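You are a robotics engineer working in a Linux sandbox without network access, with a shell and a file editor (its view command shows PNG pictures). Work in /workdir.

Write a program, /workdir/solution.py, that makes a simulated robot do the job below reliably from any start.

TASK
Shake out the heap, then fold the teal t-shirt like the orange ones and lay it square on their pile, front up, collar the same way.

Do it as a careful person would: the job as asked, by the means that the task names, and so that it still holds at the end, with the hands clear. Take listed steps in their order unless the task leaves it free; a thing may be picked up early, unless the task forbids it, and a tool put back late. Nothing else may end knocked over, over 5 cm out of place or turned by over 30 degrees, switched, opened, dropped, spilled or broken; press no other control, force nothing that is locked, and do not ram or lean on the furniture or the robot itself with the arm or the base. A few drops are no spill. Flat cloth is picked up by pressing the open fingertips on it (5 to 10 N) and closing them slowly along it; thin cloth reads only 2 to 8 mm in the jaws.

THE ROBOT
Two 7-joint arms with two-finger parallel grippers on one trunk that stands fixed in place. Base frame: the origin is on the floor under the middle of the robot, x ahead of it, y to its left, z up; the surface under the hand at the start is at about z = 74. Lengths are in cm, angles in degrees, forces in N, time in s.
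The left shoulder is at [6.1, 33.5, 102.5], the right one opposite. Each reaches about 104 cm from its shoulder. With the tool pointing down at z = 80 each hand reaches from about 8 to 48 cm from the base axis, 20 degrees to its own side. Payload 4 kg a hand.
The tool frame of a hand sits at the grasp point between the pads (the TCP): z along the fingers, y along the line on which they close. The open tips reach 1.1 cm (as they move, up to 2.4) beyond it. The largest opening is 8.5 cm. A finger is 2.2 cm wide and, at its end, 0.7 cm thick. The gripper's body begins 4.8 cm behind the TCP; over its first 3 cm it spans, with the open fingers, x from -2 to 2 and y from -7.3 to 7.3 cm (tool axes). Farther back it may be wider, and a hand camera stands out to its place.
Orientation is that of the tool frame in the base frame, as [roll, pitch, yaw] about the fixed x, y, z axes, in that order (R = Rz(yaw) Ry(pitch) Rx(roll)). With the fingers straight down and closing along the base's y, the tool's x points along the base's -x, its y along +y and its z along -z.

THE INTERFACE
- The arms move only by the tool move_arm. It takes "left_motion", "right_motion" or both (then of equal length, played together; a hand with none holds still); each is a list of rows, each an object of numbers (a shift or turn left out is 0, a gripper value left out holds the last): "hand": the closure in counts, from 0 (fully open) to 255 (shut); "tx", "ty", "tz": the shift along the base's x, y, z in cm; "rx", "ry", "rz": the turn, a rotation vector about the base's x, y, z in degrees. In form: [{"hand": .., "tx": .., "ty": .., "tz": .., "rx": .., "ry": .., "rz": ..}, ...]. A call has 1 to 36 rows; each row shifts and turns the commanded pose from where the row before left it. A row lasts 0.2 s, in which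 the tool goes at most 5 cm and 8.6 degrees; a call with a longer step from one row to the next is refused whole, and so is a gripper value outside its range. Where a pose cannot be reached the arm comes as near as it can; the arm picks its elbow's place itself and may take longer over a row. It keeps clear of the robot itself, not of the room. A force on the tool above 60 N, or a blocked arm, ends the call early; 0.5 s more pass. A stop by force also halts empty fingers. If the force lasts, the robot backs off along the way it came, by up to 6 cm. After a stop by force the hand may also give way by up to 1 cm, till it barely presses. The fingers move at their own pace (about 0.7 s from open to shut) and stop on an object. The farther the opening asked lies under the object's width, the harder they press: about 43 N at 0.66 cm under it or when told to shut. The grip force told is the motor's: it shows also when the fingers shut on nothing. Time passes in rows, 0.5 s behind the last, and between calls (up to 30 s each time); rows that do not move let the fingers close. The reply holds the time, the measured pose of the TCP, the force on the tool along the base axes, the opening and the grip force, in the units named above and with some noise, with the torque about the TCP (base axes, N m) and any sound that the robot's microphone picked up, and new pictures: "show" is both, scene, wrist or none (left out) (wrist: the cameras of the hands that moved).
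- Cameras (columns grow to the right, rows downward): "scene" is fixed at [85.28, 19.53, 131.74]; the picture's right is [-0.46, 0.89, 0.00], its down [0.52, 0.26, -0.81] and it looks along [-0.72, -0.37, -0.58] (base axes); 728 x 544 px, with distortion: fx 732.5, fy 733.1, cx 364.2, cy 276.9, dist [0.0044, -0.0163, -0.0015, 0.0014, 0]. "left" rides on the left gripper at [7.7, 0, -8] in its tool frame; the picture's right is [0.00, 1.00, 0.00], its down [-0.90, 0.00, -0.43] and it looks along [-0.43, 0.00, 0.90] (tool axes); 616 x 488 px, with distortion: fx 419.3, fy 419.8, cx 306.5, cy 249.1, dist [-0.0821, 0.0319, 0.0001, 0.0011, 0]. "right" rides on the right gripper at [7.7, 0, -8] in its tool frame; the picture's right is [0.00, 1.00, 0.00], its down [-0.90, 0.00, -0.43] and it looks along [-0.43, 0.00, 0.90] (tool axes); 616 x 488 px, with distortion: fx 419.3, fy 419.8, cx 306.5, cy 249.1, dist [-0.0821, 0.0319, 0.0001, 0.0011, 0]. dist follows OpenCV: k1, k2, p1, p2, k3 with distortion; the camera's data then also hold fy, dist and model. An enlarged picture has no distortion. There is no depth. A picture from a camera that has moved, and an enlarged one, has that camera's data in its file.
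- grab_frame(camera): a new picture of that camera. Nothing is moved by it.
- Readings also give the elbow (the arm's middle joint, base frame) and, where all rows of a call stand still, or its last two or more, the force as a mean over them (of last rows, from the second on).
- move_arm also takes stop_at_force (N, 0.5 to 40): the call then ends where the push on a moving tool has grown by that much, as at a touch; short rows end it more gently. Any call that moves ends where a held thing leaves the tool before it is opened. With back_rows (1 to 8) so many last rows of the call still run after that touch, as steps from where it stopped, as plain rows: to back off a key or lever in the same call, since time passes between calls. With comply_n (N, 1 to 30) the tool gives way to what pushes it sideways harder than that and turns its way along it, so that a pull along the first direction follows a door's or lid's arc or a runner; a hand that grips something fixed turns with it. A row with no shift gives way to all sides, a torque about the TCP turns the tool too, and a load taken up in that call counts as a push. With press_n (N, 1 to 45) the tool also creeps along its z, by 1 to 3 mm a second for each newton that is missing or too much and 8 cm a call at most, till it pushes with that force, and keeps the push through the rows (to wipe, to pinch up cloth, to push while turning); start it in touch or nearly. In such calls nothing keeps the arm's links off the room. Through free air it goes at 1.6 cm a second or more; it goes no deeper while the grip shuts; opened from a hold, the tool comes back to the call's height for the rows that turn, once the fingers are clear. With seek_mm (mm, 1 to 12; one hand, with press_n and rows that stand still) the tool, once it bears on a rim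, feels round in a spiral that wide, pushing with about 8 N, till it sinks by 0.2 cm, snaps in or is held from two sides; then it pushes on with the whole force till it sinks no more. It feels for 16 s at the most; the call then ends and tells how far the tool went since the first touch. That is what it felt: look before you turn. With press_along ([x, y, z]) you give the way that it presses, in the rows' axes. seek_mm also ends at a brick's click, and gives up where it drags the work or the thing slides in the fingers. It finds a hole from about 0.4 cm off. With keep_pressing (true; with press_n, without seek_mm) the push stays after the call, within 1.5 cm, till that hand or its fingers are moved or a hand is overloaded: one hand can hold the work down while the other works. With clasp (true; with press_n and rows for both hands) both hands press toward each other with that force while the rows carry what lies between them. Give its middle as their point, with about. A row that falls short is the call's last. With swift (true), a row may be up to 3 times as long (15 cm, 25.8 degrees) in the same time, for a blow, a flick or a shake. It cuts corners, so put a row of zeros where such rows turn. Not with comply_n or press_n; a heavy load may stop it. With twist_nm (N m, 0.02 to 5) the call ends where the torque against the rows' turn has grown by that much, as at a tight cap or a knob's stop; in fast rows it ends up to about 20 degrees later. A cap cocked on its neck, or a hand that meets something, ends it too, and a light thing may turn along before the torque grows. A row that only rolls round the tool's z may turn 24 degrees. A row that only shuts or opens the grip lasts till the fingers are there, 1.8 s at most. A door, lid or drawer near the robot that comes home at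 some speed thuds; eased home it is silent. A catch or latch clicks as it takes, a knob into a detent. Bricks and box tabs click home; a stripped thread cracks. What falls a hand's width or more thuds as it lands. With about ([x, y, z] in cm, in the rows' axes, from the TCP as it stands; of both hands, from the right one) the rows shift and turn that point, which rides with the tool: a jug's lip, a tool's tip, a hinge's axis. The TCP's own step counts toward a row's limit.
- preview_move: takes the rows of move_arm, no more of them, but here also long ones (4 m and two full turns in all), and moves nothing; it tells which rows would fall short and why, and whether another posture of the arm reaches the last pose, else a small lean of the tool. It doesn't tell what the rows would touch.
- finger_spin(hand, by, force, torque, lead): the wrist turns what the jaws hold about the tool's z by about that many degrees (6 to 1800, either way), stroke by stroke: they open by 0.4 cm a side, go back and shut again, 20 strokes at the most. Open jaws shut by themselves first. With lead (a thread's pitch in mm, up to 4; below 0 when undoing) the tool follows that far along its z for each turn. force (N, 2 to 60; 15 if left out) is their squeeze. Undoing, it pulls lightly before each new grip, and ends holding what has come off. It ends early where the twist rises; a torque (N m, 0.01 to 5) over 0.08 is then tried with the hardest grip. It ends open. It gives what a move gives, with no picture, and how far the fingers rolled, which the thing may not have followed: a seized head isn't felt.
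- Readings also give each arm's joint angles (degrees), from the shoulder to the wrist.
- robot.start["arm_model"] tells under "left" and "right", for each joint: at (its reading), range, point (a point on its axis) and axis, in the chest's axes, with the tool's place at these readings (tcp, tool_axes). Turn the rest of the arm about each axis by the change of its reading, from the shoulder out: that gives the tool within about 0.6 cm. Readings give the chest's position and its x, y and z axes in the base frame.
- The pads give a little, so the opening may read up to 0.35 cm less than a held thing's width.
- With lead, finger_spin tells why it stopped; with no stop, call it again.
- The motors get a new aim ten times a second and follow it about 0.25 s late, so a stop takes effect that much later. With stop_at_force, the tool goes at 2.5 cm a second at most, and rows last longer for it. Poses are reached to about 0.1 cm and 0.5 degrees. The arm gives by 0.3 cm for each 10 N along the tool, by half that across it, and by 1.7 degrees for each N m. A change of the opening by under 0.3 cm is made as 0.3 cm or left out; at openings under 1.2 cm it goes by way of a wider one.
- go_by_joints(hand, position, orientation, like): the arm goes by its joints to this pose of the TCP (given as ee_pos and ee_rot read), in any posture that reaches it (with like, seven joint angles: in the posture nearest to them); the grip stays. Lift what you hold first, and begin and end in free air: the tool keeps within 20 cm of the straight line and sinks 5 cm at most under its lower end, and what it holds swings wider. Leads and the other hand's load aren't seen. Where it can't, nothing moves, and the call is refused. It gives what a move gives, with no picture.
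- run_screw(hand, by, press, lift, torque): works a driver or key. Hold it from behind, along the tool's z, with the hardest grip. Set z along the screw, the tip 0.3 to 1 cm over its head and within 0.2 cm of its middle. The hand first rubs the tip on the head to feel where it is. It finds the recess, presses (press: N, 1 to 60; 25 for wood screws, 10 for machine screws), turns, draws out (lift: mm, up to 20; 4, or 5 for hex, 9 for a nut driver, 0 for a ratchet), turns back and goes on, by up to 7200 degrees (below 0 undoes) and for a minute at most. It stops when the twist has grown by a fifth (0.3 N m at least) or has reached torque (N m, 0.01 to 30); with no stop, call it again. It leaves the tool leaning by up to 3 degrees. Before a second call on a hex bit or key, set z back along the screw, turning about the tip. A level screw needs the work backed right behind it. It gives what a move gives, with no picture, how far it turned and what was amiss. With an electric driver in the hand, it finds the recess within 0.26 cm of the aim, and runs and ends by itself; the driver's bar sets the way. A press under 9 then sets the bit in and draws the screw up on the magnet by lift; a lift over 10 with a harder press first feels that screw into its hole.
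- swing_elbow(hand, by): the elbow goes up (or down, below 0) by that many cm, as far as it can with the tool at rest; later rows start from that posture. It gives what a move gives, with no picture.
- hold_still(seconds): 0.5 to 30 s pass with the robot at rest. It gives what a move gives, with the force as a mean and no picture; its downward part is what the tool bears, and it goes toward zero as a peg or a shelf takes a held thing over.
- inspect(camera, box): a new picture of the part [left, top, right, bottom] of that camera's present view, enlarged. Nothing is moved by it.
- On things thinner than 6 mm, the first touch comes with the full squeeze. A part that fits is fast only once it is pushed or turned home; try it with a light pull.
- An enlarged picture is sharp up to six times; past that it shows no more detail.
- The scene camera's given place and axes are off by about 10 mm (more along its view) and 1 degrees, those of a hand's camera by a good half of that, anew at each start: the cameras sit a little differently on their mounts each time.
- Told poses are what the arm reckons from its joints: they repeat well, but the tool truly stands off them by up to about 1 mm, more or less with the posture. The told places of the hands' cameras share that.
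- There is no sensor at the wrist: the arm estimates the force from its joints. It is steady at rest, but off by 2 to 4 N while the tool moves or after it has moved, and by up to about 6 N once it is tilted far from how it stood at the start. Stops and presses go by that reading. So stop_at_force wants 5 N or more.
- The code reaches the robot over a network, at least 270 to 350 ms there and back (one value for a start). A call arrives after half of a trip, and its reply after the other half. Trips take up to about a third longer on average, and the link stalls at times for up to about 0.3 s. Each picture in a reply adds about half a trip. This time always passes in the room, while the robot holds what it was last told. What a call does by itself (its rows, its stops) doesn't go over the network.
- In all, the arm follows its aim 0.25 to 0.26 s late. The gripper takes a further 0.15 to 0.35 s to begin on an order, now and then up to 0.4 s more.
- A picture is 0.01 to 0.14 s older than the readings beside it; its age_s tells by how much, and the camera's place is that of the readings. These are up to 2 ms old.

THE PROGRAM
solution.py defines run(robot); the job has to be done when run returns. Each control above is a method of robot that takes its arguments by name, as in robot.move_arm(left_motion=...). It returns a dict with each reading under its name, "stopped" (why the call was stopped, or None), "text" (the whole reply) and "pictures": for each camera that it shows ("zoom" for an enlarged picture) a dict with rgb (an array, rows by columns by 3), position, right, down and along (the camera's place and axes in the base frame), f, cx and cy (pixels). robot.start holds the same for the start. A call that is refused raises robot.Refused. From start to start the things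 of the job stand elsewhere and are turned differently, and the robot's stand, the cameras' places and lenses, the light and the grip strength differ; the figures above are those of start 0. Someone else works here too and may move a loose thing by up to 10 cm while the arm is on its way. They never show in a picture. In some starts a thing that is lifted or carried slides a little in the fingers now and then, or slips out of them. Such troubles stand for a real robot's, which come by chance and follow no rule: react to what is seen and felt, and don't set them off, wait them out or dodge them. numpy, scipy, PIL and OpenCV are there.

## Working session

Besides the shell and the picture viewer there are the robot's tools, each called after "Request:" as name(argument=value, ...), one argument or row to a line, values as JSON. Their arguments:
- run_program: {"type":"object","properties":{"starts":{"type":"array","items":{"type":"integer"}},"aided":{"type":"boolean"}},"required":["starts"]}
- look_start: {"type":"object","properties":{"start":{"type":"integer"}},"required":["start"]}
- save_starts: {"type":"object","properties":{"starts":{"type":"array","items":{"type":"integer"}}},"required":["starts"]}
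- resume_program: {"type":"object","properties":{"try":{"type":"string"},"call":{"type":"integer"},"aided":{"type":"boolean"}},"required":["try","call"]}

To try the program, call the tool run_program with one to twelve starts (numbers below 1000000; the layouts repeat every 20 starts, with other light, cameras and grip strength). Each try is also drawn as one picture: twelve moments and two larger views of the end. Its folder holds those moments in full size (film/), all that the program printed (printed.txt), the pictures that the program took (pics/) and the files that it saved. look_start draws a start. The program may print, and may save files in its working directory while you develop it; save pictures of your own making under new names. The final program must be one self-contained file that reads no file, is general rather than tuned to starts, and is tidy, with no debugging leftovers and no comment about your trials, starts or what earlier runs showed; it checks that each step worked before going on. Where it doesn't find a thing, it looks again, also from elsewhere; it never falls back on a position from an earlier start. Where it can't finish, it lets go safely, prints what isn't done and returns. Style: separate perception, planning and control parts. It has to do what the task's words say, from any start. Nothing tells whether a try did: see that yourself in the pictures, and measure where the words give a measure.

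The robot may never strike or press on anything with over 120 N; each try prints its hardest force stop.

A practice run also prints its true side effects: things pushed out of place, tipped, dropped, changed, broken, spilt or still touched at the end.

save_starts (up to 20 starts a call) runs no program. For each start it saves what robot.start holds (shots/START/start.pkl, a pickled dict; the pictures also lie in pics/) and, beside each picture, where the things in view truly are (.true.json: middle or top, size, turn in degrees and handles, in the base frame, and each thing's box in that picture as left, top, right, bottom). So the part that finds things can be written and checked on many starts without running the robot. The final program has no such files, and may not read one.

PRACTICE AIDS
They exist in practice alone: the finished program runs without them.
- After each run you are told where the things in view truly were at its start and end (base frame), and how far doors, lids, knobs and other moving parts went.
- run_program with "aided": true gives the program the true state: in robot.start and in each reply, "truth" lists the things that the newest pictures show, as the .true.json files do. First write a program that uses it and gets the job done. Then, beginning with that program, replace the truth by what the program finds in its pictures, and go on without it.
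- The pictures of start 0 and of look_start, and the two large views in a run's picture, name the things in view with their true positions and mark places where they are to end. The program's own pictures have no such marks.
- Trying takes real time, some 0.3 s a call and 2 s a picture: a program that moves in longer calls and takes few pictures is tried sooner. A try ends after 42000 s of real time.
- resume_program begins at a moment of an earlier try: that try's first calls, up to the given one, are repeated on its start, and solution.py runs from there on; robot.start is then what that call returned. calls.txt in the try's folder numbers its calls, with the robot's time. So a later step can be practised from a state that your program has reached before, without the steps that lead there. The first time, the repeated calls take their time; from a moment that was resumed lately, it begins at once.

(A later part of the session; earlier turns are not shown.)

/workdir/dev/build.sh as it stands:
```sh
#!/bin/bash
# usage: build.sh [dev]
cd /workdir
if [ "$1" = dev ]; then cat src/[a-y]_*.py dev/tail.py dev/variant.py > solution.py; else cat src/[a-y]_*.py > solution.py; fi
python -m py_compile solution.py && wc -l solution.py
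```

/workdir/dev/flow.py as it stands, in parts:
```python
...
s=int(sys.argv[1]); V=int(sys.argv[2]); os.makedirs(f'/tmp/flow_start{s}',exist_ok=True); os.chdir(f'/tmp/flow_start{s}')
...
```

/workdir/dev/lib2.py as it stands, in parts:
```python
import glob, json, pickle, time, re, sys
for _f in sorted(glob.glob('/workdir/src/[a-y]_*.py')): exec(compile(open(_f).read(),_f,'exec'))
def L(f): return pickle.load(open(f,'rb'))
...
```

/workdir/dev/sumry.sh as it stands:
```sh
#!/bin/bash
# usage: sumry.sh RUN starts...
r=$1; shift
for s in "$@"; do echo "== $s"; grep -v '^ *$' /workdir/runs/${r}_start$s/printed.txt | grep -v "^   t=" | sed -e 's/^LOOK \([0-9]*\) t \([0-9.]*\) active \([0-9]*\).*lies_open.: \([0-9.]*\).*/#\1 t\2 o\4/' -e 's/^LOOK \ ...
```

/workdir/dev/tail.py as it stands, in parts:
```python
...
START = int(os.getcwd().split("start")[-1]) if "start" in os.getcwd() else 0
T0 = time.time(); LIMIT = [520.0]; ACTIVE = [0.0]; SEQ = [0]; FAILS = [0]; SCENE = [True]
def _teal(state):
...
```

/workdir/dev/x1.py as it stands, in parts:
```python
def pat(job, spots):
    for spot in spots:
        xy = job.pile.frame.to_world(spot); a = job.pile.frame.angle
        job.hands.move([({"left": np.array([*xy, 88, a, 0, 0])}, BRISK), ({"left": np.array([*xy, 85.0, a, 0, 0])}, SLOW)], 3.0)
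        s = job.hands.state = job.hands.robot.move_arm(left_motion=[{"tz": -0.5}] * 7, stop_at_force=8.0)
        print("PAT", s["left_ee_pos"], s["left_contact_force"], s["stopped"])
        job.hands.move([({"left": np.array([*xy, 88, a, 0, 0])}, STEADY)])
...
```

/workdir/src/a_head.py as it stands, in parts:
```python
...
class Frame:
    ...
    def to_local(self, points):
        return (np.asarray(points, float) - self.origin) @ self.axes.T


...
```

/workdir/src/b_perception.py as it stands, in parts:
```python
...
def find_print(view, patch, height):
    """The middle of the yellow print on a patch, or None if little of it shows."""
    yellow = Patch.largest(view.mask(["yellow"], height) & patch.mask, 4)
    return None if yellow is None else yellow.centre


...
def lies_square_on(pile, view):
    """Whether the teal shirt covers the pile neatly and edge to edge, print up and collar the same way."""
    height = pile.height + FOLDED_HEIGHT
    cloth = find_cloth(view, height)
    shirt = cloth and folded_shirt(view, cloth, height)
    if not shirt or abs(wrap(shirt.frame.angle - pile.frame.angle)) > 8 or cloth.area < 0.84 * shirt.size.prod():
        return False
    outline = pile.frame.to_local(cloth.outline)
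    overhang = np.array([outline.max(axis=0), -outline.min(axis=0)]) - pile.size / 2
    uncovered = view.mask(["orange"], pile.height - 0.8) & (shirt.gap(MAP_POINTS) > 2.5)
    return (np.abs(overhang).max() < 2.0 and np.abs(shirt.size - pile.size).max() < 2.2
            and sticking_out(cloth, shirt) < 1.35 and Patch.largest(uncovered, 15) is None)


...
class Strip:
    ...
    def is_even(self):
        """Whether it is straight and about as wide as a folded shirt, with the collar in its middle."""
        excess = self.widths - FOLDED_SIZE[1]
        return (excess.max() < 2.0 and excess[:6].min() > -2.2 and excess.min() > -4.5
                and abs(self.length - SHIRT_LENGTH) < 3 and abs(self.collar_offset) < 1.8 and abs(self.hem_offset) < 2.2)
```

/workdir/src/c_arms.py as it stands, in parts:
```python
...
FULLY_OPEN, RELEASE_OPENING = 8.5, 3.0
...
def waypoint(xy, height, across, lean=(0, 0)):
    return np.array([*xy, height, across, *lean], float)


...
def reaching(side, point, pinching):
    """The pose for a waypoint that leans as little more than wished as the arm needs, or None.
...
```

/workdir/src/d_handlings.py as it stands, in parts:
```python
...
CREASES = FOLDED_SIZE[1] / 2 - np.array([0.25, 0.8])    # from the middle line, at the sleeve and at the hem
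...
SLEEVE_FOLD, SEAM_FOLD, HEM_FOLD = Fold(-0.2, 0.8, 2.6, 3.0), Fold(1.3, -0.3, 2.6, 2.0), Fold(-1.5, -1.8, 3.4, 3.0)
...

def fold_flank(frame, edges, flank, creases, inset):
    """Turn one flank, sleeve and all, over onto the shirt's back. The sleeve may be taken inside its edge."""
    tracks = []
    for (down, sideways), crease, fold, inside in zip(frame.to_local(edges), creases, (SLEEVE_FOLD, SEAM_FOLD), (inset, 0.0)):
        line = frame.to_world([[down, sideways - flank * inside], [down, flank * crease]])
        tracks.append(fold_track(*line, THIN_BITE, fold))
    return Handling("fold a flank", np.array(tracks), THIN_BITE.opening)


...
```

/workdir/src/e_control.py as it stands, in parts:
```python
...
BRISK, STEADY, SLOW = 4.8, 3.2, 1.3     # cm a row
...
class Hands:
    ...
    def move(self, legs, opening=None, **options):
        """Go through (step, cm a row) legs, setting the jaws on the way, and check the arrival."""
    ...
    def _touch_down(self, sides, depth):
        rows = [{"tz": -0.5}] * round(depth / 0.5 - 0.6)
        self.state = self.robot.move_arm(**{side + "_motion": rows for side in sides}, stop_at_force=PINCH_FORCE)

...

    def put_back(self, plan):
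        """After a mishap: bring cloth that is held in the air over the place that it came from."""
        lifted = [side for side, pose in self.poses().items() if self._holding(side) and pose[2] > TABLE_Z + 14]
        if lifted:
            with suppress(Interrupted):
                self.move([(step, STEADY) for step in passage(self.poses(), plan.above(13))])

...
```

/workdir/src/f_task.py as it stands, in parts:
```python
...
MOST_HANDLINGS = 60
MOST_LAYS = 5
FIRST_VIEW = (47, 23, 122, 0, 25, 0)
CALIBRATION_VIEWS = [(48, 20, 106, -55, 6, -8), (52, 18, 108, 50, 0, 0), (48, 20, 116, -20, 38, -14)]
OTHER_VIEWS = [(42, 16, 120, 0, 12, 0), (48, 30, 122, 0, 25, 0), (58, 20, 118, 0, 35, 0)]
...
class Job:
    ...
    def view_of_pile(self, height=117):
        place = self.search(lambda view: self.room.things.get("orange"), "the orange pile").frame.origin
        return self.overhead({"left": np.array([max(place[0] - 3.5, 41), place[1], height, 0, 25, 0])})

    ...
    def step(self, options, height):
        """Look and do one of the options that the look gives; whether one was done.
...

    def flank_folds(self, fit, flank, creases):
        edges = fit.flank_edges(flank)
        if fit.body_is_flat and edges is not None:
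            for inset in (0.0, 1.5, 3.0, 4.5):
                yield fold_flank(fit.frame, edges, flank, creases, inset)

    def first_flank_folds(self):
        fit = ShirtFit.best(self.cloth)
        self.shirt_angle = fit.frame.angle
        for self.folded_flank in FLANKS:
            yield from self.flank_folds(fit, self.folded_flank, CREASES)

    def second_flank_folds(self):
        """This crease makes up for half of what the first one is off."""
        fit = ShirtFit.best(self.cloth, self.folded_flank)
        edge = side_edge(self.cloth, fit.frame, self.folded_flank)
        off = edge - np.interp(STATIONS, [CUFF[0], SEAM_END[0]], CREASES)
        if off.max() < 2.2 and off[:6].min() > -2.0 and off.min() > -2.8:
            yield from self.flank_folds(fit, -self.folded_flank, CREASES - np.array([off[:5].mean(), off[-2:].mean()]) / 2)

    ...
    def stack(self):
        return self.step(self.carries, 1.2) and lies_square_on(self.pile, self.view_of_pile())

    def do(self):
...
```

```bash
cd /workdir && python - <<'E'
def sub(p,a,b):
    p='/workdir/src/'+p; s=open(p).read(); assert s.count(a)==1,(p,a,s.count(a)); open(p,'w').write(s.replace(a,b))
sub('b_perception.py','''    return (np.abs(overhang).max() < 2.0 and np.abs(shirt.size - pile.size).max() < 2.2
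''','''    off_middle = shirt.frame.to_local(find_print(view, cloth, height))[1]
    return (np.abs(overhang).max() < 2.0 and np.abs(shirt.size - pile.size).max() < 2.2 and abs(off_middle) < 1.25
''')
sub('b_perception.py','''covers the pile neatly and edge to edge, print up and collar the same way."""''','''covers the pile neatly and edge to edge, print up and in the middle, collar the same way."""''')
sub('b_perception.py','abs(self.collar_offset) < 1.8','abs(self.collar_offset) < 1.4')
sub('d_handlings.py','''def fold_flank(frame, edges, flank, creases, inset):''','''def fold_flank(frame, edges, flank, inset):''')
sub('d_handlings.py','''zip(frame.to_local(edges), creases, (SLEEVE_FOLD''','''zip(frame.to_local(edges), CREASES, (SLEEVE_FOLD''')
sub('f_task.py','''    def flank_folds(self, fit, flank, creases):''','''    def flank_folds(self, fit, flank):''')
sub('f_task.py','''fold_flank(fit.frame, edges, flank, creases, inset)''','''fold_flank(fit.frame, edges, flank, inset)''')
sub('f_task.py','''self.flank_folds(fit, self.folded_flank, CREASES)''','''self.flank_folds(fit, self.folded_flank)''')
sub('f_task.py','''        """This crease makes up for half of what the first one is off."""
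''','')
sub('f_task.py','''self.flank_folds(fit, -self.folded_flank, CREASES - np.array([off[:5].mean(), off[-2:].mean()]) / 2)''','''self.flank_folds(fit, -self.folded_flank)''')
sub('f_task.py','''        return self.step(self.carries, 1.2) and lies_square_on(self.pile, self.view_of_pile())
''','''        """Lay the packet on the pile and pat it flat; whether it then lies there as it should."""
        if not (self.step(self.carries, 1.2) and lies_square_on(self.pile, self.view_of_pile())):
            return False
        pose = reaching("left", waypoint(self.pile.frame.origin, self.pile.height + PUFFED_HEIGHT, self.pile.frame.angle), False)
        if pose is not None:
            self.hands.pat("left", pose, PUFFED_HEIGHT - 1.0)
        return lies_square_on(self.pile, self.view_of_pile())
''')
sub('f_task.py','''MOST_LAYS = 5
''','''MOST_LAYS = 5
PUFFED_HEIGHT = 4.2     # of the packet before it is patted
''')
sub('e_control.py','''    def put_back(self, plan):''','''    def pat(self, side, pose, depth):
        """Press the fingertips lightly down from a pose and lift them again."""
        above = {side: pose + [0, 0, 6, 0, 0, 0]}
        with suppress(Interrupted):
            self.move([(above, BRISK), ({side: pose}, SLOW)], RELEASE_OPENING)
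            self._touch_down([side], depth)
            self.move([(above, STEADY)])

    def put_back(self, plan):''')
E
sed -i 's/LIMIT = \[520.0\]/LIMIT = [800.0]/' dev/tail.py; dev/build.sh && dev/allflow.sh "0 3" 2>&1 | tail -30; cat dev/flow.py | head -60
```

```text
1492 solution.py
SUMMARY 5 0 ['out', 'stretch', 'open@100', 'open@1', 'flank', 'flank', 'half', 'pile']
SUMMARY 5 3 ['out', 'stretch', 'open@99 A12', 'open@1', 'flank', 'flank A13', 'half', 'pile']
SUMMARY 6 3 ['out', 'stretch', 'open@98', 'open@18', 'flank', 'flank', 'half', 'pile']
SUMMARY 6 0 ['out', 'stretch', 'open@97', 'open@20', 'flank', 'flank', 'half', 'pile']
SUMMARY 7 0 ['out', 'stretch', 'open@99', 'open@-0', 'flank', 'flank', 'half', 'pile']
SUMMARY 7 3 ['out', 'stretch', 'open@99 A12', 'open@-3', 'flank', 'flank', 'half', 'pile']
SUMMARY 8 0 ['out', 'stretch', 'open@87 A12', 'open@-2', 'flank', 'flank', 'half', 'pile']
SUMMARY 8 3 ['out', 'stretch', 'open@91 A11', 'open@-1', 'flank', 'flank', 'half', 'pile']
SUMMARY 9 0 ['out', 'stretch', 'open@100', 'open@-2', 'flank', 'flank', 'half', 'pile']
SUMMARY 9 3 ['out', 'stretch', 'open@100 A12', 'open@-3', 'flank', 'flank', 'half', 'pile']
SUMMARY 10 3 ['out', 'stretch', 'open@88 A11', 'open@-2', 'flank', 'flank', 'half', 'pile']
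SUMMARY 10 0 ['out', 'stretch', 'open@89', 'open@1', 'flank', 'flank', 'half', 'pile']
SUMMARY 11 0 ['out', 'stretch', 'open@91 A13', 'open@2', 'flank', 'flank', 'half', 'pile']
SUMMARY 11 3 ['out', 'stretch', 'open@88 A10', 'open@3', 'flank', 'flank', 'half', 'pile']
SUMMARY 12 3 ['out', 'stretch', 'open@98 A13', 'open@14', 'flank', 'flank A12', 'half', 'pile']
SUMMARY 12 0 ['out', 'stretch', 'open@98', 'open@13', 'flank', 'flank A12', 'half', 'pile']
SUMMARY 13 0 ['out', 'stretch', 'open@99', 'open@20 A12', 'flank', 'flank', 'half', 'pile']
SUMMARY 13 3 ['out', 'stretch', 'open@99 A13', 'open@18', 'flank', 'flank', 'half', 'pile']
SUMMARY 14 0 ['out', 'stretch', 'open@91 A12', 'open@8', 'flank', 'flank', 'half', 'pile']
SUMMARY 14 3 ['out', 'stretch', 'open@90 A11', 'open@10', 'flank', 'flank', 'half', 'pile']
SUMMARY 15 0 ['out', 'stretch', 'open@92 A11', 'open@21', 'flank', 'flank', 'half', 'pile']
SUMMARY 15 3 ['out', 'stretch', 'open@88 A10', 'open@23', 'flank', 'flank', 'half', 'pile']
SUMMARY 16 0 ['out', 'stretch', 'open@99', 'open@15', 'flank', 'flank', 'half', 'pile']
SUMMARY 16 3 ['out', 'stretch', 'open@100', 'open@16', 'flank', 'flank', 'half', 'pile']
SUMMARY 17 0 ['out', 'stretch', 'open@92 A11', 'open@11', 'flank', 'flank A12', 'half', 'pile']
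SUMMARY 17 3 ['out', 'stretch', 'open@89 A11', 'open@9', 'flank', 'flank', 'half', 'pile']
SUMMARY 18 0 ['out', 'stretch', 'open@100', 'open@-4', 'flank', 'flank', 'half', 'pile']
SUMMARY 18 3 ['out', 'stretch', 'open@101 A11', 'open@-3', 'flank', 'flank', 'half', 'pile']
SUMMARY 19 0 ['out', 'stretch', 'open@93 A11', 'open@3', 'flank', 'flank', 'half', 'pile']
SUMMARY 19 3 ['out', 'stretch', 'open@91 A10', 'open@0', 'flank', 'flank', 'half', 'pile']
"""Runs solution.py against the kinematic mock with a scripted cloth. usage: flow.py start variant [why]"""
import sys, os, glob, json
s=int(sys.argv[1]); V=int(sys.argv[2]); os.makedirs(f'/tmp/flow_start{s}',exist_ok=True); os.chdir(f'/tmp/flow_start{s}')
exec(open('/workdir/dev/mock.py').read()); exec(compile(open('/workdir/solution.py').read(),'/workdir/solution.py','exec')); exec(open('/workdir/dev/layouts.py').read())
room,l=room_of(s); TEAL=(50,130,120); SUN=(235,200,60); rng=np.random.default_rng(s*10+V)
def disc(c,r=2.3): return c+r*np.array([direction(a) for a in range(0,360,30)])
S=dict(polys=[l['heap']+np.array([[10,0],[4,8],[-3,11],[-10,1],[-4,-9],[3,-11]])],sun=None,z=74.5,face=V%2,flanks=[])
def render(pic,m):
    P=[(l['board'].to_world(rectangle(29,22.5)),74.9,(200,160,110)),(l['pile'].to_world(rectangle(22.9,18.9)),78.5,(200,110,50)),(disc(l['pile'].to_world([-5,0])),78.6,SUN)]
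    P+=[(p,S['z'],TEAL) for p in S['polys']]+([(disc(S['sun']),S['z'],SUN)] if S['sun'] is not None else [])
    return render_polys(pic,P)
calibrate_mounts=lambda shots:dict.fromkeys(SIDES,np.zeros(6)); find_table_edge=lambda v:room.table_edge; find_tub=lambda v:room.things['tub']
def through(a,b,A,B):
    fr=Frame(np.zeros(2),heading(B-A)-heading(np.array(b)-a)); return Frame((A+B)/2-fr.to_world((np.array(a)+b)/2),fr.angle)
_p=Hands.perform
def perf(self,plan):
    n0=len(self.robot.log); _p(self,plan); lg=np.array(self.robot.log[n0:]); h=plan.handling; e=h.tracks[:,-3,:2]; S['sun']=None
    if h.name=='shake out': S['polys']=[Frame(e[0],heading(h.tracks[0,3,:2]-e[0])).to_world([[-2,0],[25,7],[49,0],[25,-7]])]
    elif h.name=='stretch':
        e=e[np.argsort(e[:,1])]; f=1 if V%4<2 else -1; A,B=(e[0],e[1]) if f==-1 else (e[1],e[0])
        fr=through([10.5,-24.7*f],[44,16.*f],A,B); Q=SHIRT_OUTLINE*[1,f]; S['polys']=[fr.to_world(np.array([*Q[:9],*Q[12:]]))]; S['fr']=fr
        if S['face'] and V>=4: S['sun']=fr.to_world([15,0])
    elif h.name=='lay open':
        way=unit(h.tracks[0,-3,:2]-h.tracks[0,-5,:2]); loc=S['fr'].to_local(h.tracks[:,0,:2]); hem=loc[0,0]>22
        t=np.sign(leftward(way if hem else -way)@(e[0]-e[1])); S['face']^=int(t!=np.sign(loc[0,1]))
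        sp=loc*[1,t*np.sign(loc[0,1])]+[-1.7 if hem else 1.7,0]; fr=through(sp[0],sp[1],e[0],e[1])
        fr=S['fr']=Frame(fr.origin+rng.uniform(-1,1,2),fr.angle+rng.uniform(-3,3)); S['polys']=[fr.to_world(SHIRT_OUTLINE)]; S['flanks']=[]
        if S['face']: S['sun']=fr.to_world([15,0])
    elif h.name=='fold a flank':
        f=int(np.sign(S['fr'].to_local(h.tracks[0,0,:2])[1])); S['flanks'].append(f)
        fr=S['fr']=Frame(S['fr'].origin+S['fr'].axes[1]*f*0.7,S['fr'].angle); S['polys']=[fr.to_world(folded_outline(S['flanks']))]
    elif h.name=='fold in half': S['polys']=[S['fr'].to_world(rectangle(22.5,19)+[11,0])]
    else: S['polys']=[l['pile'].to_world(rectangle(22.5,19))]; S['sun']=l['pile'].to_world([-5,0]); S['z']=80
    NAMES.append(h.name.split()[-1]+(f"@{S['fr'].angle:.0f}" if h.name=='lay open' else '')+(f" W{lg[:,0].min()-room.wall:.0f}" if lg[:,0].min()-room.wall<6 else '')+(f" A{lg[:,1].min():.0f}" if lg[:,1].min()<13 else ''))
NAMES=[]
Hands.perform=perf
def pv(self,left_motion=None,right_motion=None):
    assert len(left_motion)==len(right_motion)<=36
    for m in (left_motion,right_motion):
        d=sum(np.linalg.norm([r[k] for k in ('tx','ty','tz')]) for r in m); t=sum(np.linalg.norm([r[k] for k in ('rx','ry','rz')]) for r in m)
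        if d>400 or t>720: print('   preview too long',round(d),round(t)); raise self.Refused()
    return {'text':'every row is in reach'}
Mock.preview_move=pv
exec(open("/workdir/dev/why.py").read())
if len(sys.argv)>3:
    _pf=plans_for
    def plans_for(h,r):
        o=list(_pf(h,r))
        if not o: print("  WHY",h.name); why(h,r)
        return o
MOST_HANDLINGS=10
MK=Mock(s,render); run(MK); np.save(f'/tmp/mocklog_{s}_{V}.npy',np.array(MK.log)); print('SUMMARY',s,V,NAMES)
```

```bash
cd /workdir && sed -i 's/self.pile.height + PUFFED_HEIGHT, self.pile.frame.angle), False)/self.pile.height + PUFFED_HEIGHT, 0), False)/' src/f_task.py && grep -n PUFFED src/*.py && grep -ci "not done\|error" dev/allflow.txt; dev/build.sh dev
```

```text
src/f_task.py:9:PUFFED_HEIGHT = 4.2     # of the packet before it is patted
src/f_task.py:213:        pose = reaching("left", waypoint(self.pile.frame.origin, self.pile.height + PUFFED_HEIGHT, 0), False)
src/f_task.py:215:            self.hands.pat("left", pose, PUFFED_HEIGHT - 1.0)
0
1565 solution.py
```

Request:
run_program(
  starts=[115,117,118,119,100,101,116,109],
  aided=true,
)

```text
start 115: the program ran to its end; ended at 639 s after 196 calls; force stops 0; side effects: none; picture: runs/024_start115/film.png
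truly, at the start (base frame, cm): teal t-shirt middle [43.5, -1.3, 77.4], its own corners (two of the hem, then the upper outer ends) [[42.8, -5.7, 74.1], [40.8, -0.7, 74.2], [42.6, 10.3, 74.1], [49.3, -5.3, 74.1]], the middle of its top edge [43.6, 1.6, 79.7], 18% lying open; laundry tub middle [55.8, -33.9, 78.2], turned -85.0 degrees; folded orange t-shirt middle [38.1, 36.7, 78.0], turned -110.0 degrees; folded orange t-shirt middle [38.8, 37.1, 75.9], turned -113.0 degrees; laundry board middle [38.7, 37.0, 74.4], turned -111.0 degrees
truly, at the end (base frame, cm): teal t-shirt middle [37.1, 37.2, 80.3], its own corners (two of the hem, then the upper outer ends) [[46.5, 38.7, 79.8], [41.7, 26.6, 79.6], [37.2, 34.5, 80.2], [41.8, 36.0, 79.9]], the middle of its top edge [47.6, 31.2, 79.2], 31% lying open; folded orange t-shirt middle [38.0, 36.7, 78.0], turned -110.0 degrees; folded orange t-shirt middle [38.8, 37.1, 75.9], turned -113.0 degrees; laundry board middle [38.7, 37.0, 74.4], turned -111.0 degrees

start 117: the program ran to its end; ended at 443 s after 130 calls; force stops 0; side effects: none; picture: runs/024_start117/film.png
truly, at the start (base frame, cm): teal t-shirt middle [43.8, 0.9, 77.2], its own corners (two of the hem, then the upper outer ends) [[35.9, 0.5, 74.1], [43.1, 1.3, 74.1], [48.7, -8.9, 74.1], [38.3, 8.6, 74.1]], the middle of its top edge [52.2, -1.3, 74.5], 21% lying open; folded orange t-shirt middle [40.6, 35.8, 78.0], turned -94.0 degrees; folded orange t-shirt middle [41.2, 36.4, 75.9], turned -96.0 degrees; laundry board middle [41.1, 36.2, 74.4], turned -95.0 degrees; laundry tub middle [61.7, -32.6, 78.2], turned -95.0 degrees
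truly, at the end (base frame, cm): teal t-shirt middle [39.8, 36.5, 80.3], its own corners (two of the hem, then the upper outer ends) [[47.6, 40.7, 79.6], [48.6, 31.9, 79.9], [42.6, 31.2, 80.2], [41.6, 37.3, 80.4]], the middle of its top edge [51.5, 36.6, 79.2], 29% lying open; folded orange t-shirt middle [40.6, 35.8, 78.0], turned -94.0 degrees; folded orange t-shirt middle [41.2, 36.4, 75.9], turned -96.0 degrees; laundry board middle [41.1, 36.2, 74.4], turned -95.0 degrees

start 118: the program ran to its end; ended at 1037 s after 288 calls; force stops 0; side effects: none; picture: runs/024_start118/film.png
truly, at the start (base frame, cm): teal t-shirt middle [43.5, -1.3, 77.4], its own corners (two of the hem, then the upper outer ends) [[42.8, -5.7, 74.1], [40.8, -0.7, 74.2], [42.5, 10.3, 74.1], [49.3, -5.2, 74.1]], the middle of its top edge [43.6, 1.6, 79.7], 18% lying open; folded orange t-shirt middle [43.7, 36.0, 78.0], turned -71.0 degrees; folded orange t-shirt middle [44.0, 36.8, 75.9], turned -74.0 degrees; laundry board middle [44.1, 36.6, 74.4], turned -73.0 degrees; laundry tub middle [58.6, -31.9, 78.2], turned -111.0 degrees
truly, at the end (base frame, cm): teal t-shirt middle [50.1, 4.2, 75.5], its own corners (two of the hem, then the upper outer ends) [[66.0, 19.2, 75.7], [70.9, 8.7, 75.2], [44.2, 6.3, 76.4], [46.9, 5.1, 74.1]], the middle of its top edge [30.1, -5.2, 74.2], 44% lying open

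start 119: the program ran to its end; ended at 375 s after 115 calls; force stops 0; side effects: none; picture: runs/024_start119/film.png
truly, at the start (base frame, cm): teal t-shirt middle [43.8, 0.9, 77.2], its own corners (two of the hem, then the upper outer ends) [[35.9, 0.5, 74.1], [43.1, 1.3, 74.1], [48.7, -8.9, 74.1], [38.3, 8.6, 74.1]], the middle of its top edge [52.2, -1.3, 74.5], 21% lying open; folded orange t-shirt middle [38.9, 36.7, 78.0], turned -94.0 degrees; folded orange t-shirt middle [39.5, 37.2, 75.9], turned -96.0 degrees; laundry board middle [39.4, 37.1, 74.4], turned -95.0 degrees; laundry tub middle [57.8, -37.6, 78.2], turned -91.0 degrees
truly, at the end (base frame, cm): teal t-shirt middle [38.2, 37.0, 80.4], its own corners (two of the hem, then the upper outer ends) [[46.2, 40.6, 80.3], [45.4, 33.9, 80.3], [38.2, 32.2, 80.0], [39.3, 39.3, 80.2]], the middle of its top edge [49.9, 36.0, 79.2], 28% lying open; folded orange t-shirt middle [38.8, 36.7, 78.0], turned -94.0 degrees; folded orange t-shirt middle [39.4, 37.2, 75.9], turned -96.0 degrees; laundry board middle [39.4, 37.1, 74.4], turned -95.0 degrees

start 100: the program ran to its end; ended at 380 s after 120 calls; force stops 0; side effects: none; picture: runs/024_start100/film.png
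truly, at the start (base frame, cm): teal t-shirt middle [48.5, -6.3, 77.4], its own corners (two of the hem, then the upper outer ends) [[47.8, -10.7, 74.1], [45.8, -5.7, 74.2], [47.6, 5.3, 74.1], [54.3, -10.2, 74.1]], the middle of its top edge [48.6, -3.4, 79.7], 18% lying open; folded orange t-shirt middle [43.2, 32.3, 78.0], turned -98.0 degrees; folded orange t-shirt middle [43.9, 32.9, 75.9], turned -101.0 degrees; laundry board middle [43.8, 32.7, 74.4], turned -99.0 degrees
truly, at the end (base frame, cm): teal t-shirt middle [42.0, 32.8, 80.3], its own corners (two of the hem, then the upper outer ends) [[50.6, 38.1, 79.6], [49.3, 24.5, 80.2], [45.2, 28.4, 79.6], [44.5, 38.2, 80.9]], the middle of its top edge [54.0, 31.0, 79.2], 30% lying open; folded orange t-shirt middle [43.2, 32.3, 78.0], turned -98.0 degrees; folded orange t-shirt middle [43.9, 32.9, 75.9], turned -101.0 degrees; laundry board middle [43.8, 32.7, 74.4], turned -99.0 degrees

start 101: the program ran to its end; ended at 1063 s after 326 calls; force stops 0; side effects: none; picture: runs/024_start101/film.png
truly, at the start (base frame, cm): teal t-shirt middle [43.5, 1.3, 77.4], its own corners (two of the hem, then the upper outer ends) [[44.2, 5.7, 74.1], [46.2, 0.7, 74.2], [44.5, -10.2, 74.1], [37.7, 5.3, 74.1]], the middle of its top edge [43.4, -1.6, 79.7], 19% lying open; laundry tub middle [56.7, -35.9, 78.2], turned -88.0 degrees; folded orange t-shirt middle [36.2, 37.2, 78.0], turned -85.0 degrees; folded orange t-shirt middle [36.7, 37.8, 75.9], turned -88.0 degrees; laundry board middle [36.7, 37.7, 74.4], turned -87.0 degrees
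truly, at the end (base frame, cm): teal t-shirt middle [34.6, 37.2, 80.4], its own corners (two of the hem, then the upper outer ends) [[42.8, 41.2, 80.7], [43.3, 34.3, 80.1], [38.5, 31.9, 80.2], [35.6, 39.7, 80.2]], the middle of its top edge [45.7, 37.5, 79.2], 27% lying open; folded orange t-shirt middle [36.1, 37.2, 78.0], turned -85.0 degrees; folded orange t-shirt middle [36.7, 37.8, 75.9], turned -88.0 degrees; laundry board middle [36.7, 37.7, 74.4], turned -87.0 degrees
truly, parts that move: window handle turns from 0 (shut) to 90 (open) degrees: 0 at the start, 0 to 0 on the way, 0 at the end

start 116: the program ran to its end; ended at 378 s after 115 calls; force stops 0; side effects: none; picture: runs/024_start116/film.png
truly, at the start (base frame, cm): teal t-shirt middle [53.5, -11.3, 77.4], its own corners (two of the hem, then the upper outer ends) [[52.8, -15.7, 74.1], [50.8, -10.7, 74.2], [52.6, 0.3, 74.1], [59.3, -15.2, 74.1]], the middle of its top edge [53.6, -8.4, 79.7], 18% lying open; folded orange t-shirt middle [46.8, 25.8, 78.0], turned -97.0 degrees; folded orange t-shirt middle [47.5, 26.3, 75.9], turned -100.0 degrees; laundry board middle [47.4, 26.2, 74.4], turned -99.0 degrees; laundry tub middle [70.5, -41.0, 78.2], turned -66.0 degrees
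truly, at the end (base frame, cm): teal t-shirt middle [45.9, 26.3, 80.4], its own corners (two of the hem, then the upper outer ends) [[54.6, 29.1, 79.8], [52.5, 17.1, 80.3], [51.8, 23.6, 80.8], [49.1, 29.5, 80.0]], the middle of its top edge [57.0, 25.9, 79.2], 29% lying open; folded orange t-shirt middle [46.8, 25.8, 78.0], turned -97.0 degrees; folded orange t-shirt middle [47.5, 26.3, 75.9], turned -100.0 degrees; laundry board middle [47.4, 26.2, 74.4], turned -99.0 degrees

start 109: the program ran to its end; ended at 332 s after 99 calls; force stops 0; side effects: none; picture: runs/024_start109/film.png
truly, at the start (base frame, cm): teal t-shirt middle [43.5, 1.3, 77.4], its own corners (two of the hem, then the upper outer ends) [[44.2, 5.7, 74.1], [46.2, 0.7, 74.2], [44.5, -10.2, 74.1], [37.7, 5.3, 74.1]], the middle of its top edge [43.4, -1.6, 79.7], 19% lying open; folded orange t-shirt middle [43.4, 36.7, 78.0], turned -83.0 degrees; folded orange t-shirt middle [43.9, 37.3, 75.9], turned -86.0 degrees; laundry board middle [43.9, 37.2, 74.4], turned -85.0 degrees; laundry tub middle [61.9, -32.2, 78.2], turned -91.0 degrees
truly, at the end (base frame, cm): teal t-shirt middle [41.8, 36.8, 80.4], its own corners (two of the hem, then the upper outer ends) [[50.7, 42.0, 79.6], [49.5, 33.5, 80.1], [44.8, 33.8, 80.0], [42.8, 42.7, 81.0]], the middle of its top edge [53.2, 37.1, 79.2], 27% lying open; folded orange t-shirt middle [43.3, 36.6, 78.0], turned -83.0 degrees; folded orange t-shirt middle [43.9, 37.3, 75.9], turned -86.0 degrees; laundry board middle [43.9, 37.2, 74.4], turned -85.0 degrees
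```

```bash
cd /workdir && dev/sumry.sh 024 115 118 101 2>&1 | cut -c1-250
```

```text
== 115
#1 t34.2 o0.18
#2 t40.9 o0.18 DO shake out ok
#3 t74.4 o0.34 DO stretch ok
#4 t106.3 o0.4    fit sc68 at [ 33.  -20.6] a116.5 body 0.25 extra 5 up False STEP open_lays False DO shake out ok
#5 t137.6 o0.34 DO stretch ok
#6 t166.7 o0.48    fit sc70 at [62.  -2.3] a-176.1 body 0.52 extra 10 up False STEP open_lays False DO shake out ok
#7 t202.9 o0.46 DO stretch ok
#8 t231.4 o0.45    fit sc66 at [ 17.3 -23.6] a79.2 body 0.48 extra 13 up False STEP open_lays False DO shake out ok
#9 t265.0 o0.43 DO stretch ok
#10 t293.8 o0.74    fit sc125 at [10.4 -0.6] a-0.3 body 0.68 extra 6 up True DO lay open ok
#11 t326.7 o0.69    fit sc118 at [ 44.7 -19.5] a85.1 body 0.66 extra 8 up False STEP open_lays False DO shake out ok
#12 t361.9 o0.45 DO stretch ok
#13 t391.5 o0.66    fit sc126 at [43.6 12.4] a-135.0 body 0.46 extra 8 up False DO lay open ok
#14 t427.9 o0.82    fit sc123 at [ 42.9 -19.6] a83.3 body 0.63 extra 6 up False DO lay open ok
#15 t454.1 o0.84    fit sc124 at [36.4 -4.4] a33.0 body 0.54 extra 15 up False DO lay open ok
#16 t486.6 o0.88    fit sc162 at [30.3 -5.3] a24.6 body 0.88 extra 1 up False DO lay open ok
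#17 t515.3 o0.92    fit sc180 at [30.3 -1.9] a21.2 body 0.96 extra 4 up False    edges [19.1 23.1 22.7 20.6 15.8 15.9 16.1 16.  16.  15.9 15.7] [17.5 18.7 20.2 19.8 15.8 15.8 15.9 16.  16.2 15.9 15. ] DO fold a flank ok
#18 t537.1 o0.72    fit sc122 at [29.8 -0.9] a20.9 body 0.93 extra 3 up False    edges [9.5 9.4 9.2 9.  9.  9.  8.9 8.7 8.5 8.6 8.2] [18.3 19.4 20.9 20.8 16.3 16.  15.9 15.8 15.7 15.5 14.6] DO fold a flank ok
#19 t560.5 o0.52    strip [30.6 -1. ] 19.6 len 42.8 off -1.0 hem -0.2 [18.7 18.5 18.4 18.2 18.2 18.2 18.  17.7 16.9 16.6 17.2] DO fold in half ok
#20 t587.1 o0.28    packet [41.2  2.5] -155.8 [21.9 19.1] fill 0.93
#21 t594.3 o0.28 DO carry to the pile ok
#22 t620.5 o0.31
#23 t628.3 o0.31 FINAL True turn -4.4 size [23.6 20.4] over [0.6 0.3 0.1 1.3] fill 0.88 out 1.1
#24 t638.1 o0.31 FINAL True turn -4.2 size [23.7 20.4] over [0.7 0.4 0.1 1.3] fill 0.88 out 1.1 

== 118
#1 t35.3 o0.18
#2 t40.5 o0.18 DO shake out ok
#3 t72.3 o0.38 DO stretch ok
#4 t100.7 o0.44    fit sc67 at [  7.  -24.2] a48.7 body 0.48 extra 7 up False STEP open_lays False DO shake out ok
#5 t134.8 o0.3 DO stretch ok
#6 t163.8 o0.61    fit sc81 at [16.   5.3] a-6.7 body 0.55 extra 55 up False DO lay open ok
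#7 t197.7 o0.88    fit sc150 at [50.5 21.9] a-88.1 body 0.60 extra 14 up True DO lay open ok
#8 t231.7 o0.86    fit sc130 at [29.   4.9] a-9.0 body 0.59 extra 6 up False DO lay open ok
#9 t267.9 o0.83    fit sc119 at [29.8 -4.7] a1.5 body 0.62 extra 7 up False DO lay open ok
#10 t296.8 o0.88    fit sc165 at [25.8  0.4] a-3.7 body 0.98 extra 3 up False DO lay open ok
#11 t328.1 o0.88 DO shake out ok
#12 t362.3 o0.45 DO stretch ok
#13 t396.3 o0.5    fit sc90 at [30.1 19.1] a-112.4 body 0.40 extra 10 up True DO lay open ok
#14 t423.7 o0.66    fit sc88 at [26.3  1. ] a-3.6 body 0.43 extra 5 up False DO lay open ok
#15 t454.5 o0.86    fit sc136 at [26.3  2.9] a-9.5 body 0.65 extra 6 up False DO lay open ok
#16 t485.4 o0.87    fit sc148 at [28.9 -0.3] a-0.2 body 0.98 extra 3 up False    edges [18.9 18.8 17.8 16.4 15.6 15.6 15.8 15.8 15.7 15.5 15.3] [17.3 16.8 17.  15.6 15.2 15.4 15.4 15.6 15.7 15.9 15.5] DO fold a flank ok
#17 t505.3 o0.69    fit sc118 at [28.5  0.3] a0.9 body 0.96 extra 2 up False    edges [9.2 9.  8.7 8.5 8.6 8.3 7.9 7.4 6.7 5.5 4.5] [17.8 17.8 17.7 17.  15.8 15.9 15.7 15.8 16.  15.9 15.8] STEP second_flank_folds False DO shake out ok
#18 t543.0 o0.53 DO stretch ok
#19 t574.2 o0.82    fit sc140 at [46.7 12.1] a-137.4 body 0.48 extra 8 up True DO lay open ok
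#20 t605.9 o0.82    fit sc115 at [27.6 -1.6] a-0.9 body 0.63 extra 4 up False DO lay open ok
#21 t641.3 o0.91    fit sc166 at [25.9 -0.6] a-1.8 body 0.92 extra 4 up False DO lay open ok
#22 t672.4 o0.92    fit sc179 at [28.6  1.2] a-4.4 body 1.00 extra 6 up False    edges [18.8 20.5 20.8 19.7 15.7 15.6 15.6 15.6 15.6 15.6 15.4] [17.1 17.9 18.6 18.2 15.5 15.6 15.7 15.8 15.8 15.8 15.3] DO fold a flank ok
#23 t702.4 o0.72    fit sc121 at [29.   1.9] a-2.9 body 1.00 extra 6 up False    edges [9.2 9.1 8.9 8.5 8.5 8.5 8.3 7.8 7.4 7.  6.3] [17.5 18.4 19.4 18.7 15.7 15.9 16.  16.  16.  16.1 15.7] DO fold a flank ok
#24 t728.6 o0.51    strip [29.5  1.1] -4.4 len 43.2 off -0.2 hem 0.2 [18.3 18.2 17.9 17.5 17.7 17.4 17.1 16.5 15.9 15.3 14. ] STEP half_folds False DO shake out shake out: a pinch caught nothing
#25 t747.1 o0.51 DO shake out ok
#26 t782.0 o0.33 DO stretch ok
#27 t813.8 o0.57    fit sc97 at [41.  15.1] a-123.7 body 0.28 extra 6 up False DO lay open ok
#28 t846.9 o0.83    fit sc135 at [ 48.6 -13.1] a99.5 body 0.56 extra 14 up True DO lay open ok
#29 t882.5 o0.85    fit sc139 at [27.2  2. ] a-6.6 body 0.75 extra 2 up False DO lay open ok
#30 t921.3 o0.9    fit sc168 at [28.5  0.2] a-4.7 body 1.00 extra 1 up False DO lay open ok
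#31 t955.7 o0.94    fit sc188 at [26.   1.7] a-5.6 body 1.00 extra 12 up False    edges [18.1 18.6 18.  18.1 15.6 15.6 15.7 15.6 15.8 15.7 15.8] [19.1 23.2 22.5 20.3 15.9 15.9 15.7 15.6 15.6 15.5 15.4] DO fold a flank ok
#32 t975.9 o0.73    fit sc134 at [26.5  2.5] a-3.7 body 0.99 extra 12 up False    edges [8.1 8.1 8.  8.  8.1 8.1 8.1 7.9 7.5 7.  6.5] [19.1 23.5 23.3 21.1 16.5 16.2 16.  15.9 15.9 15.9 15.7] DO fold a flank ok
#33 t1002.3 o0.49    strip [27.5  1.3] -3.7 len 43.1 off -0.4 hem -0.7 [17.1 17.  16.8 16.7 16.8 16.9 16.4 16.1 15.6 14.9 14. ] STEP half_folds False DO shake out ok
#34 t1032.7 o0.44 Not done: dev time limit 

== 101
#1 t33.6 o0.19
#2 t39.9 o0.19 DO shake out ok
#3 t76.6 o0.39 DO stretch ok
#4 t109.2 o0.6    fit sc81 at [ 54.9 -27.5] a86.0 body 0.38 extra 45 up False STEP open_lays False DO shake out ok
#5 t140.2 o0.49 DO stretch ok
#6 t169.3 o0.53    fit sc99 at [59.1  5.7] a-163.5 body 0.39 extra 8 up False DO lay open ok
#7 t200.2 o0.75    fit sc117 at [ 43.8 -19. ] a89.4 body 0.70 extra 2 up False STEP open_lays False DO shake out ok
#8 t230.2 o0.39 DO stretch stretch: a pinch caught nothing
#9 t247.1 o0.39 DO stretch stretch: a pinch caught nothing
#10 t264.3 o0.4 DO stretch stretch: a pinch caught nothing STEP stretches False
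#11 t281.6 o0.4    fit sc56 at [62.8 -3.1] a134.0 body 0.17 extra 53 up False STEP open_lays False DO shake out ok
#12 t315.4 o0.49 DO stretch ok
#13 t344.0 o0.7    fit sc142 at [46.8 10.3] a-138.5 body 0.49 extra 8 up False DO lay open ok
#14 t376.8 o0.87    fit sc143 at [ 48.5 -17. ] a102.1 body 0.72 extra 4 up False DO lay open ok
#15 t408.2 o0.85    fit sc136 at [28.5  2.7] a-9.8 body 0.69 extra 13 up False DO lay open ok
#16 t444.0 o0.9    fit sc171 at [26.6  1.9] a-8.9 body 0.94 extra 10 up False    edges [17.3 18.4 18.1 16.7 15.8 15.9 16.1 16.1 16.1 16.1 15.7] [19.3 19.3 18.8 18.4 16.  15.9 15.8 15.7 15.4 15.3 15. ] DO fold a flank ok
#17 t467.9 o0.71    fit sc116 at [26.9  2. ] a-7.0 body 0.95 extra 13 up False    edges [10.   9.   8.7  8.6  8.7  8.7  8.4  8.1  7.6  6.8  6.2] [19.1 19.6 19.  18.7 16.1 16.  16.  15.9 15.7 15.5 15.5] DO fold a flank ok
#18 t491.6 o0.5    strip [27.5  1.6] -8.9 len 43.3 off -0.8 hem -0.5 [18.7 17.8 17.3 17.3 17.4 17.1 16.7 16.1 15.5 14.4 13.7] STEP half_folds False DO shake out ok
#19 t520.9 o0.46 DO stretch ok
#20 t553.0 o0.47    fit sc79 at [ 33.6 -20.8] a88.6 body 0.25 extra 22 up False STEP open_lays False DO shake out ok
#21 t584.5 o0.45 DO stretch ok
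#22 t616.8 o0.42    fit sc58 at [ 45.9 -25.2] a74.6 body 0.35 extra 33 up False STEP open_lays False DO shake out ok
#23 t654.2 o0.4 DO stretch ok
#24 t682.4 o0.65    fit sc123 at [ 46.6 -16.7] a143.4 body 0.44 extra 9 up False DO lay open ok
#25 t710.6 o0.91    fit sc154 at [ 44.6 -14.8] a84.2 body 0.75 extra 28 up False DO lay open ok
#26 t739.1 o0.89    fit sc144 at [28.8 -5.7] a24.1 body 0.69 extra 9 up False DO lay open ok
#27 t774.0 o0.9    fit sc176 at [26.7  4.6] a-10.1 body 0.97 extra 1 up False    edges [17.4 18.4 17.9 17.7 16.1 16.  16.  16.  15.9 15.9 15.4] [17.2 18.6 20.  20.2 16.1 16.  16.  15.9 16.  15.9 15.7] DO fold a flank ok
#28 t792.5 o0.69    fit sc122 at [27.6  5.5] a-10.0 body 0.96 extra 3 up True    edges [9.  7.8 7.9 8.3 8.3 8.3 8.2 8.  7.3 6.2 4.9] [18.  19.6 20.8 20.6 16.2 16.1 16.1 16.  15.9 15.7 15.3] STEP second_flank_folds False DO shake out ok
#29 t828.0 o0.42 DO stretch ok
#30 t859.5 o0.68    fit sc135 at [46.2  9. ] a-139.1 body 0.41 extra 9 up False DO lay open ok
#31 t893.0 o0.91    fit sc162 at [ 48.1 -16.5] a101.3 body 0.78 extra 11 up False DO lay open ok
#32 t919.9 o0.88    fit sc147 at [28.5  3.1] a-10.6 body 0.74 extra 8 up False DO lay open ok
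#33 t952.0 o0.91    fit sc179 at [28.2 -5.9] a21.0 body 0.97 extra 11 up False    edges [17.8 18.7 19.1 19.2 15.9 15.9 15.9 16.  15.9 15.7 16. ] [17.8 18.6 17.9 18.4 15.9 15.8 15.7 15.6 15.4 15.  14.7] DO fold a flank ok
#34 t972.0 o0.71    fit sc119 at [28.1 -5.1] a21.6 body 0.98 extra 11 up False    edges [8.5 8.5 8.3 8.2 8.3 8.2 8.3 8.3 8.4 8.3 8.3] [18.2 19.2 18.4 19.  16.2 16.  16.  15.9 15.7 15.4 15. ] DO fold a flank ok
#35 t991.0 o0.49    strip [29.  -5.4] 19.7 len 43.0 off -0.1 hem 0.7 [17.5 17.5 17.  16.7 16.9 16.9 17.1 17.1 16.8 16.2 15.1] DO fold in half ok
#36 t1011.7 o0.25    packet [39.8 -2. ] -157.5 [21.4 18.1] fill 0.91
#37 t1018.1 o0.25 DO carry to the pile ok
#38 t1045.2 o0.27
#39 t1052.9 o0.27 FINAL True turn 3.1 size [22.5 18.5] over [-0.6  0.1  0.4 -0.5] fill 0.90 out 0.6
#40 t1062.7 o0.27 FINAL True turn 3.1 size [22.4 18.3] over [-0.6  0.1  0.4 -0.5] fill 0.91 out 0.6 
```

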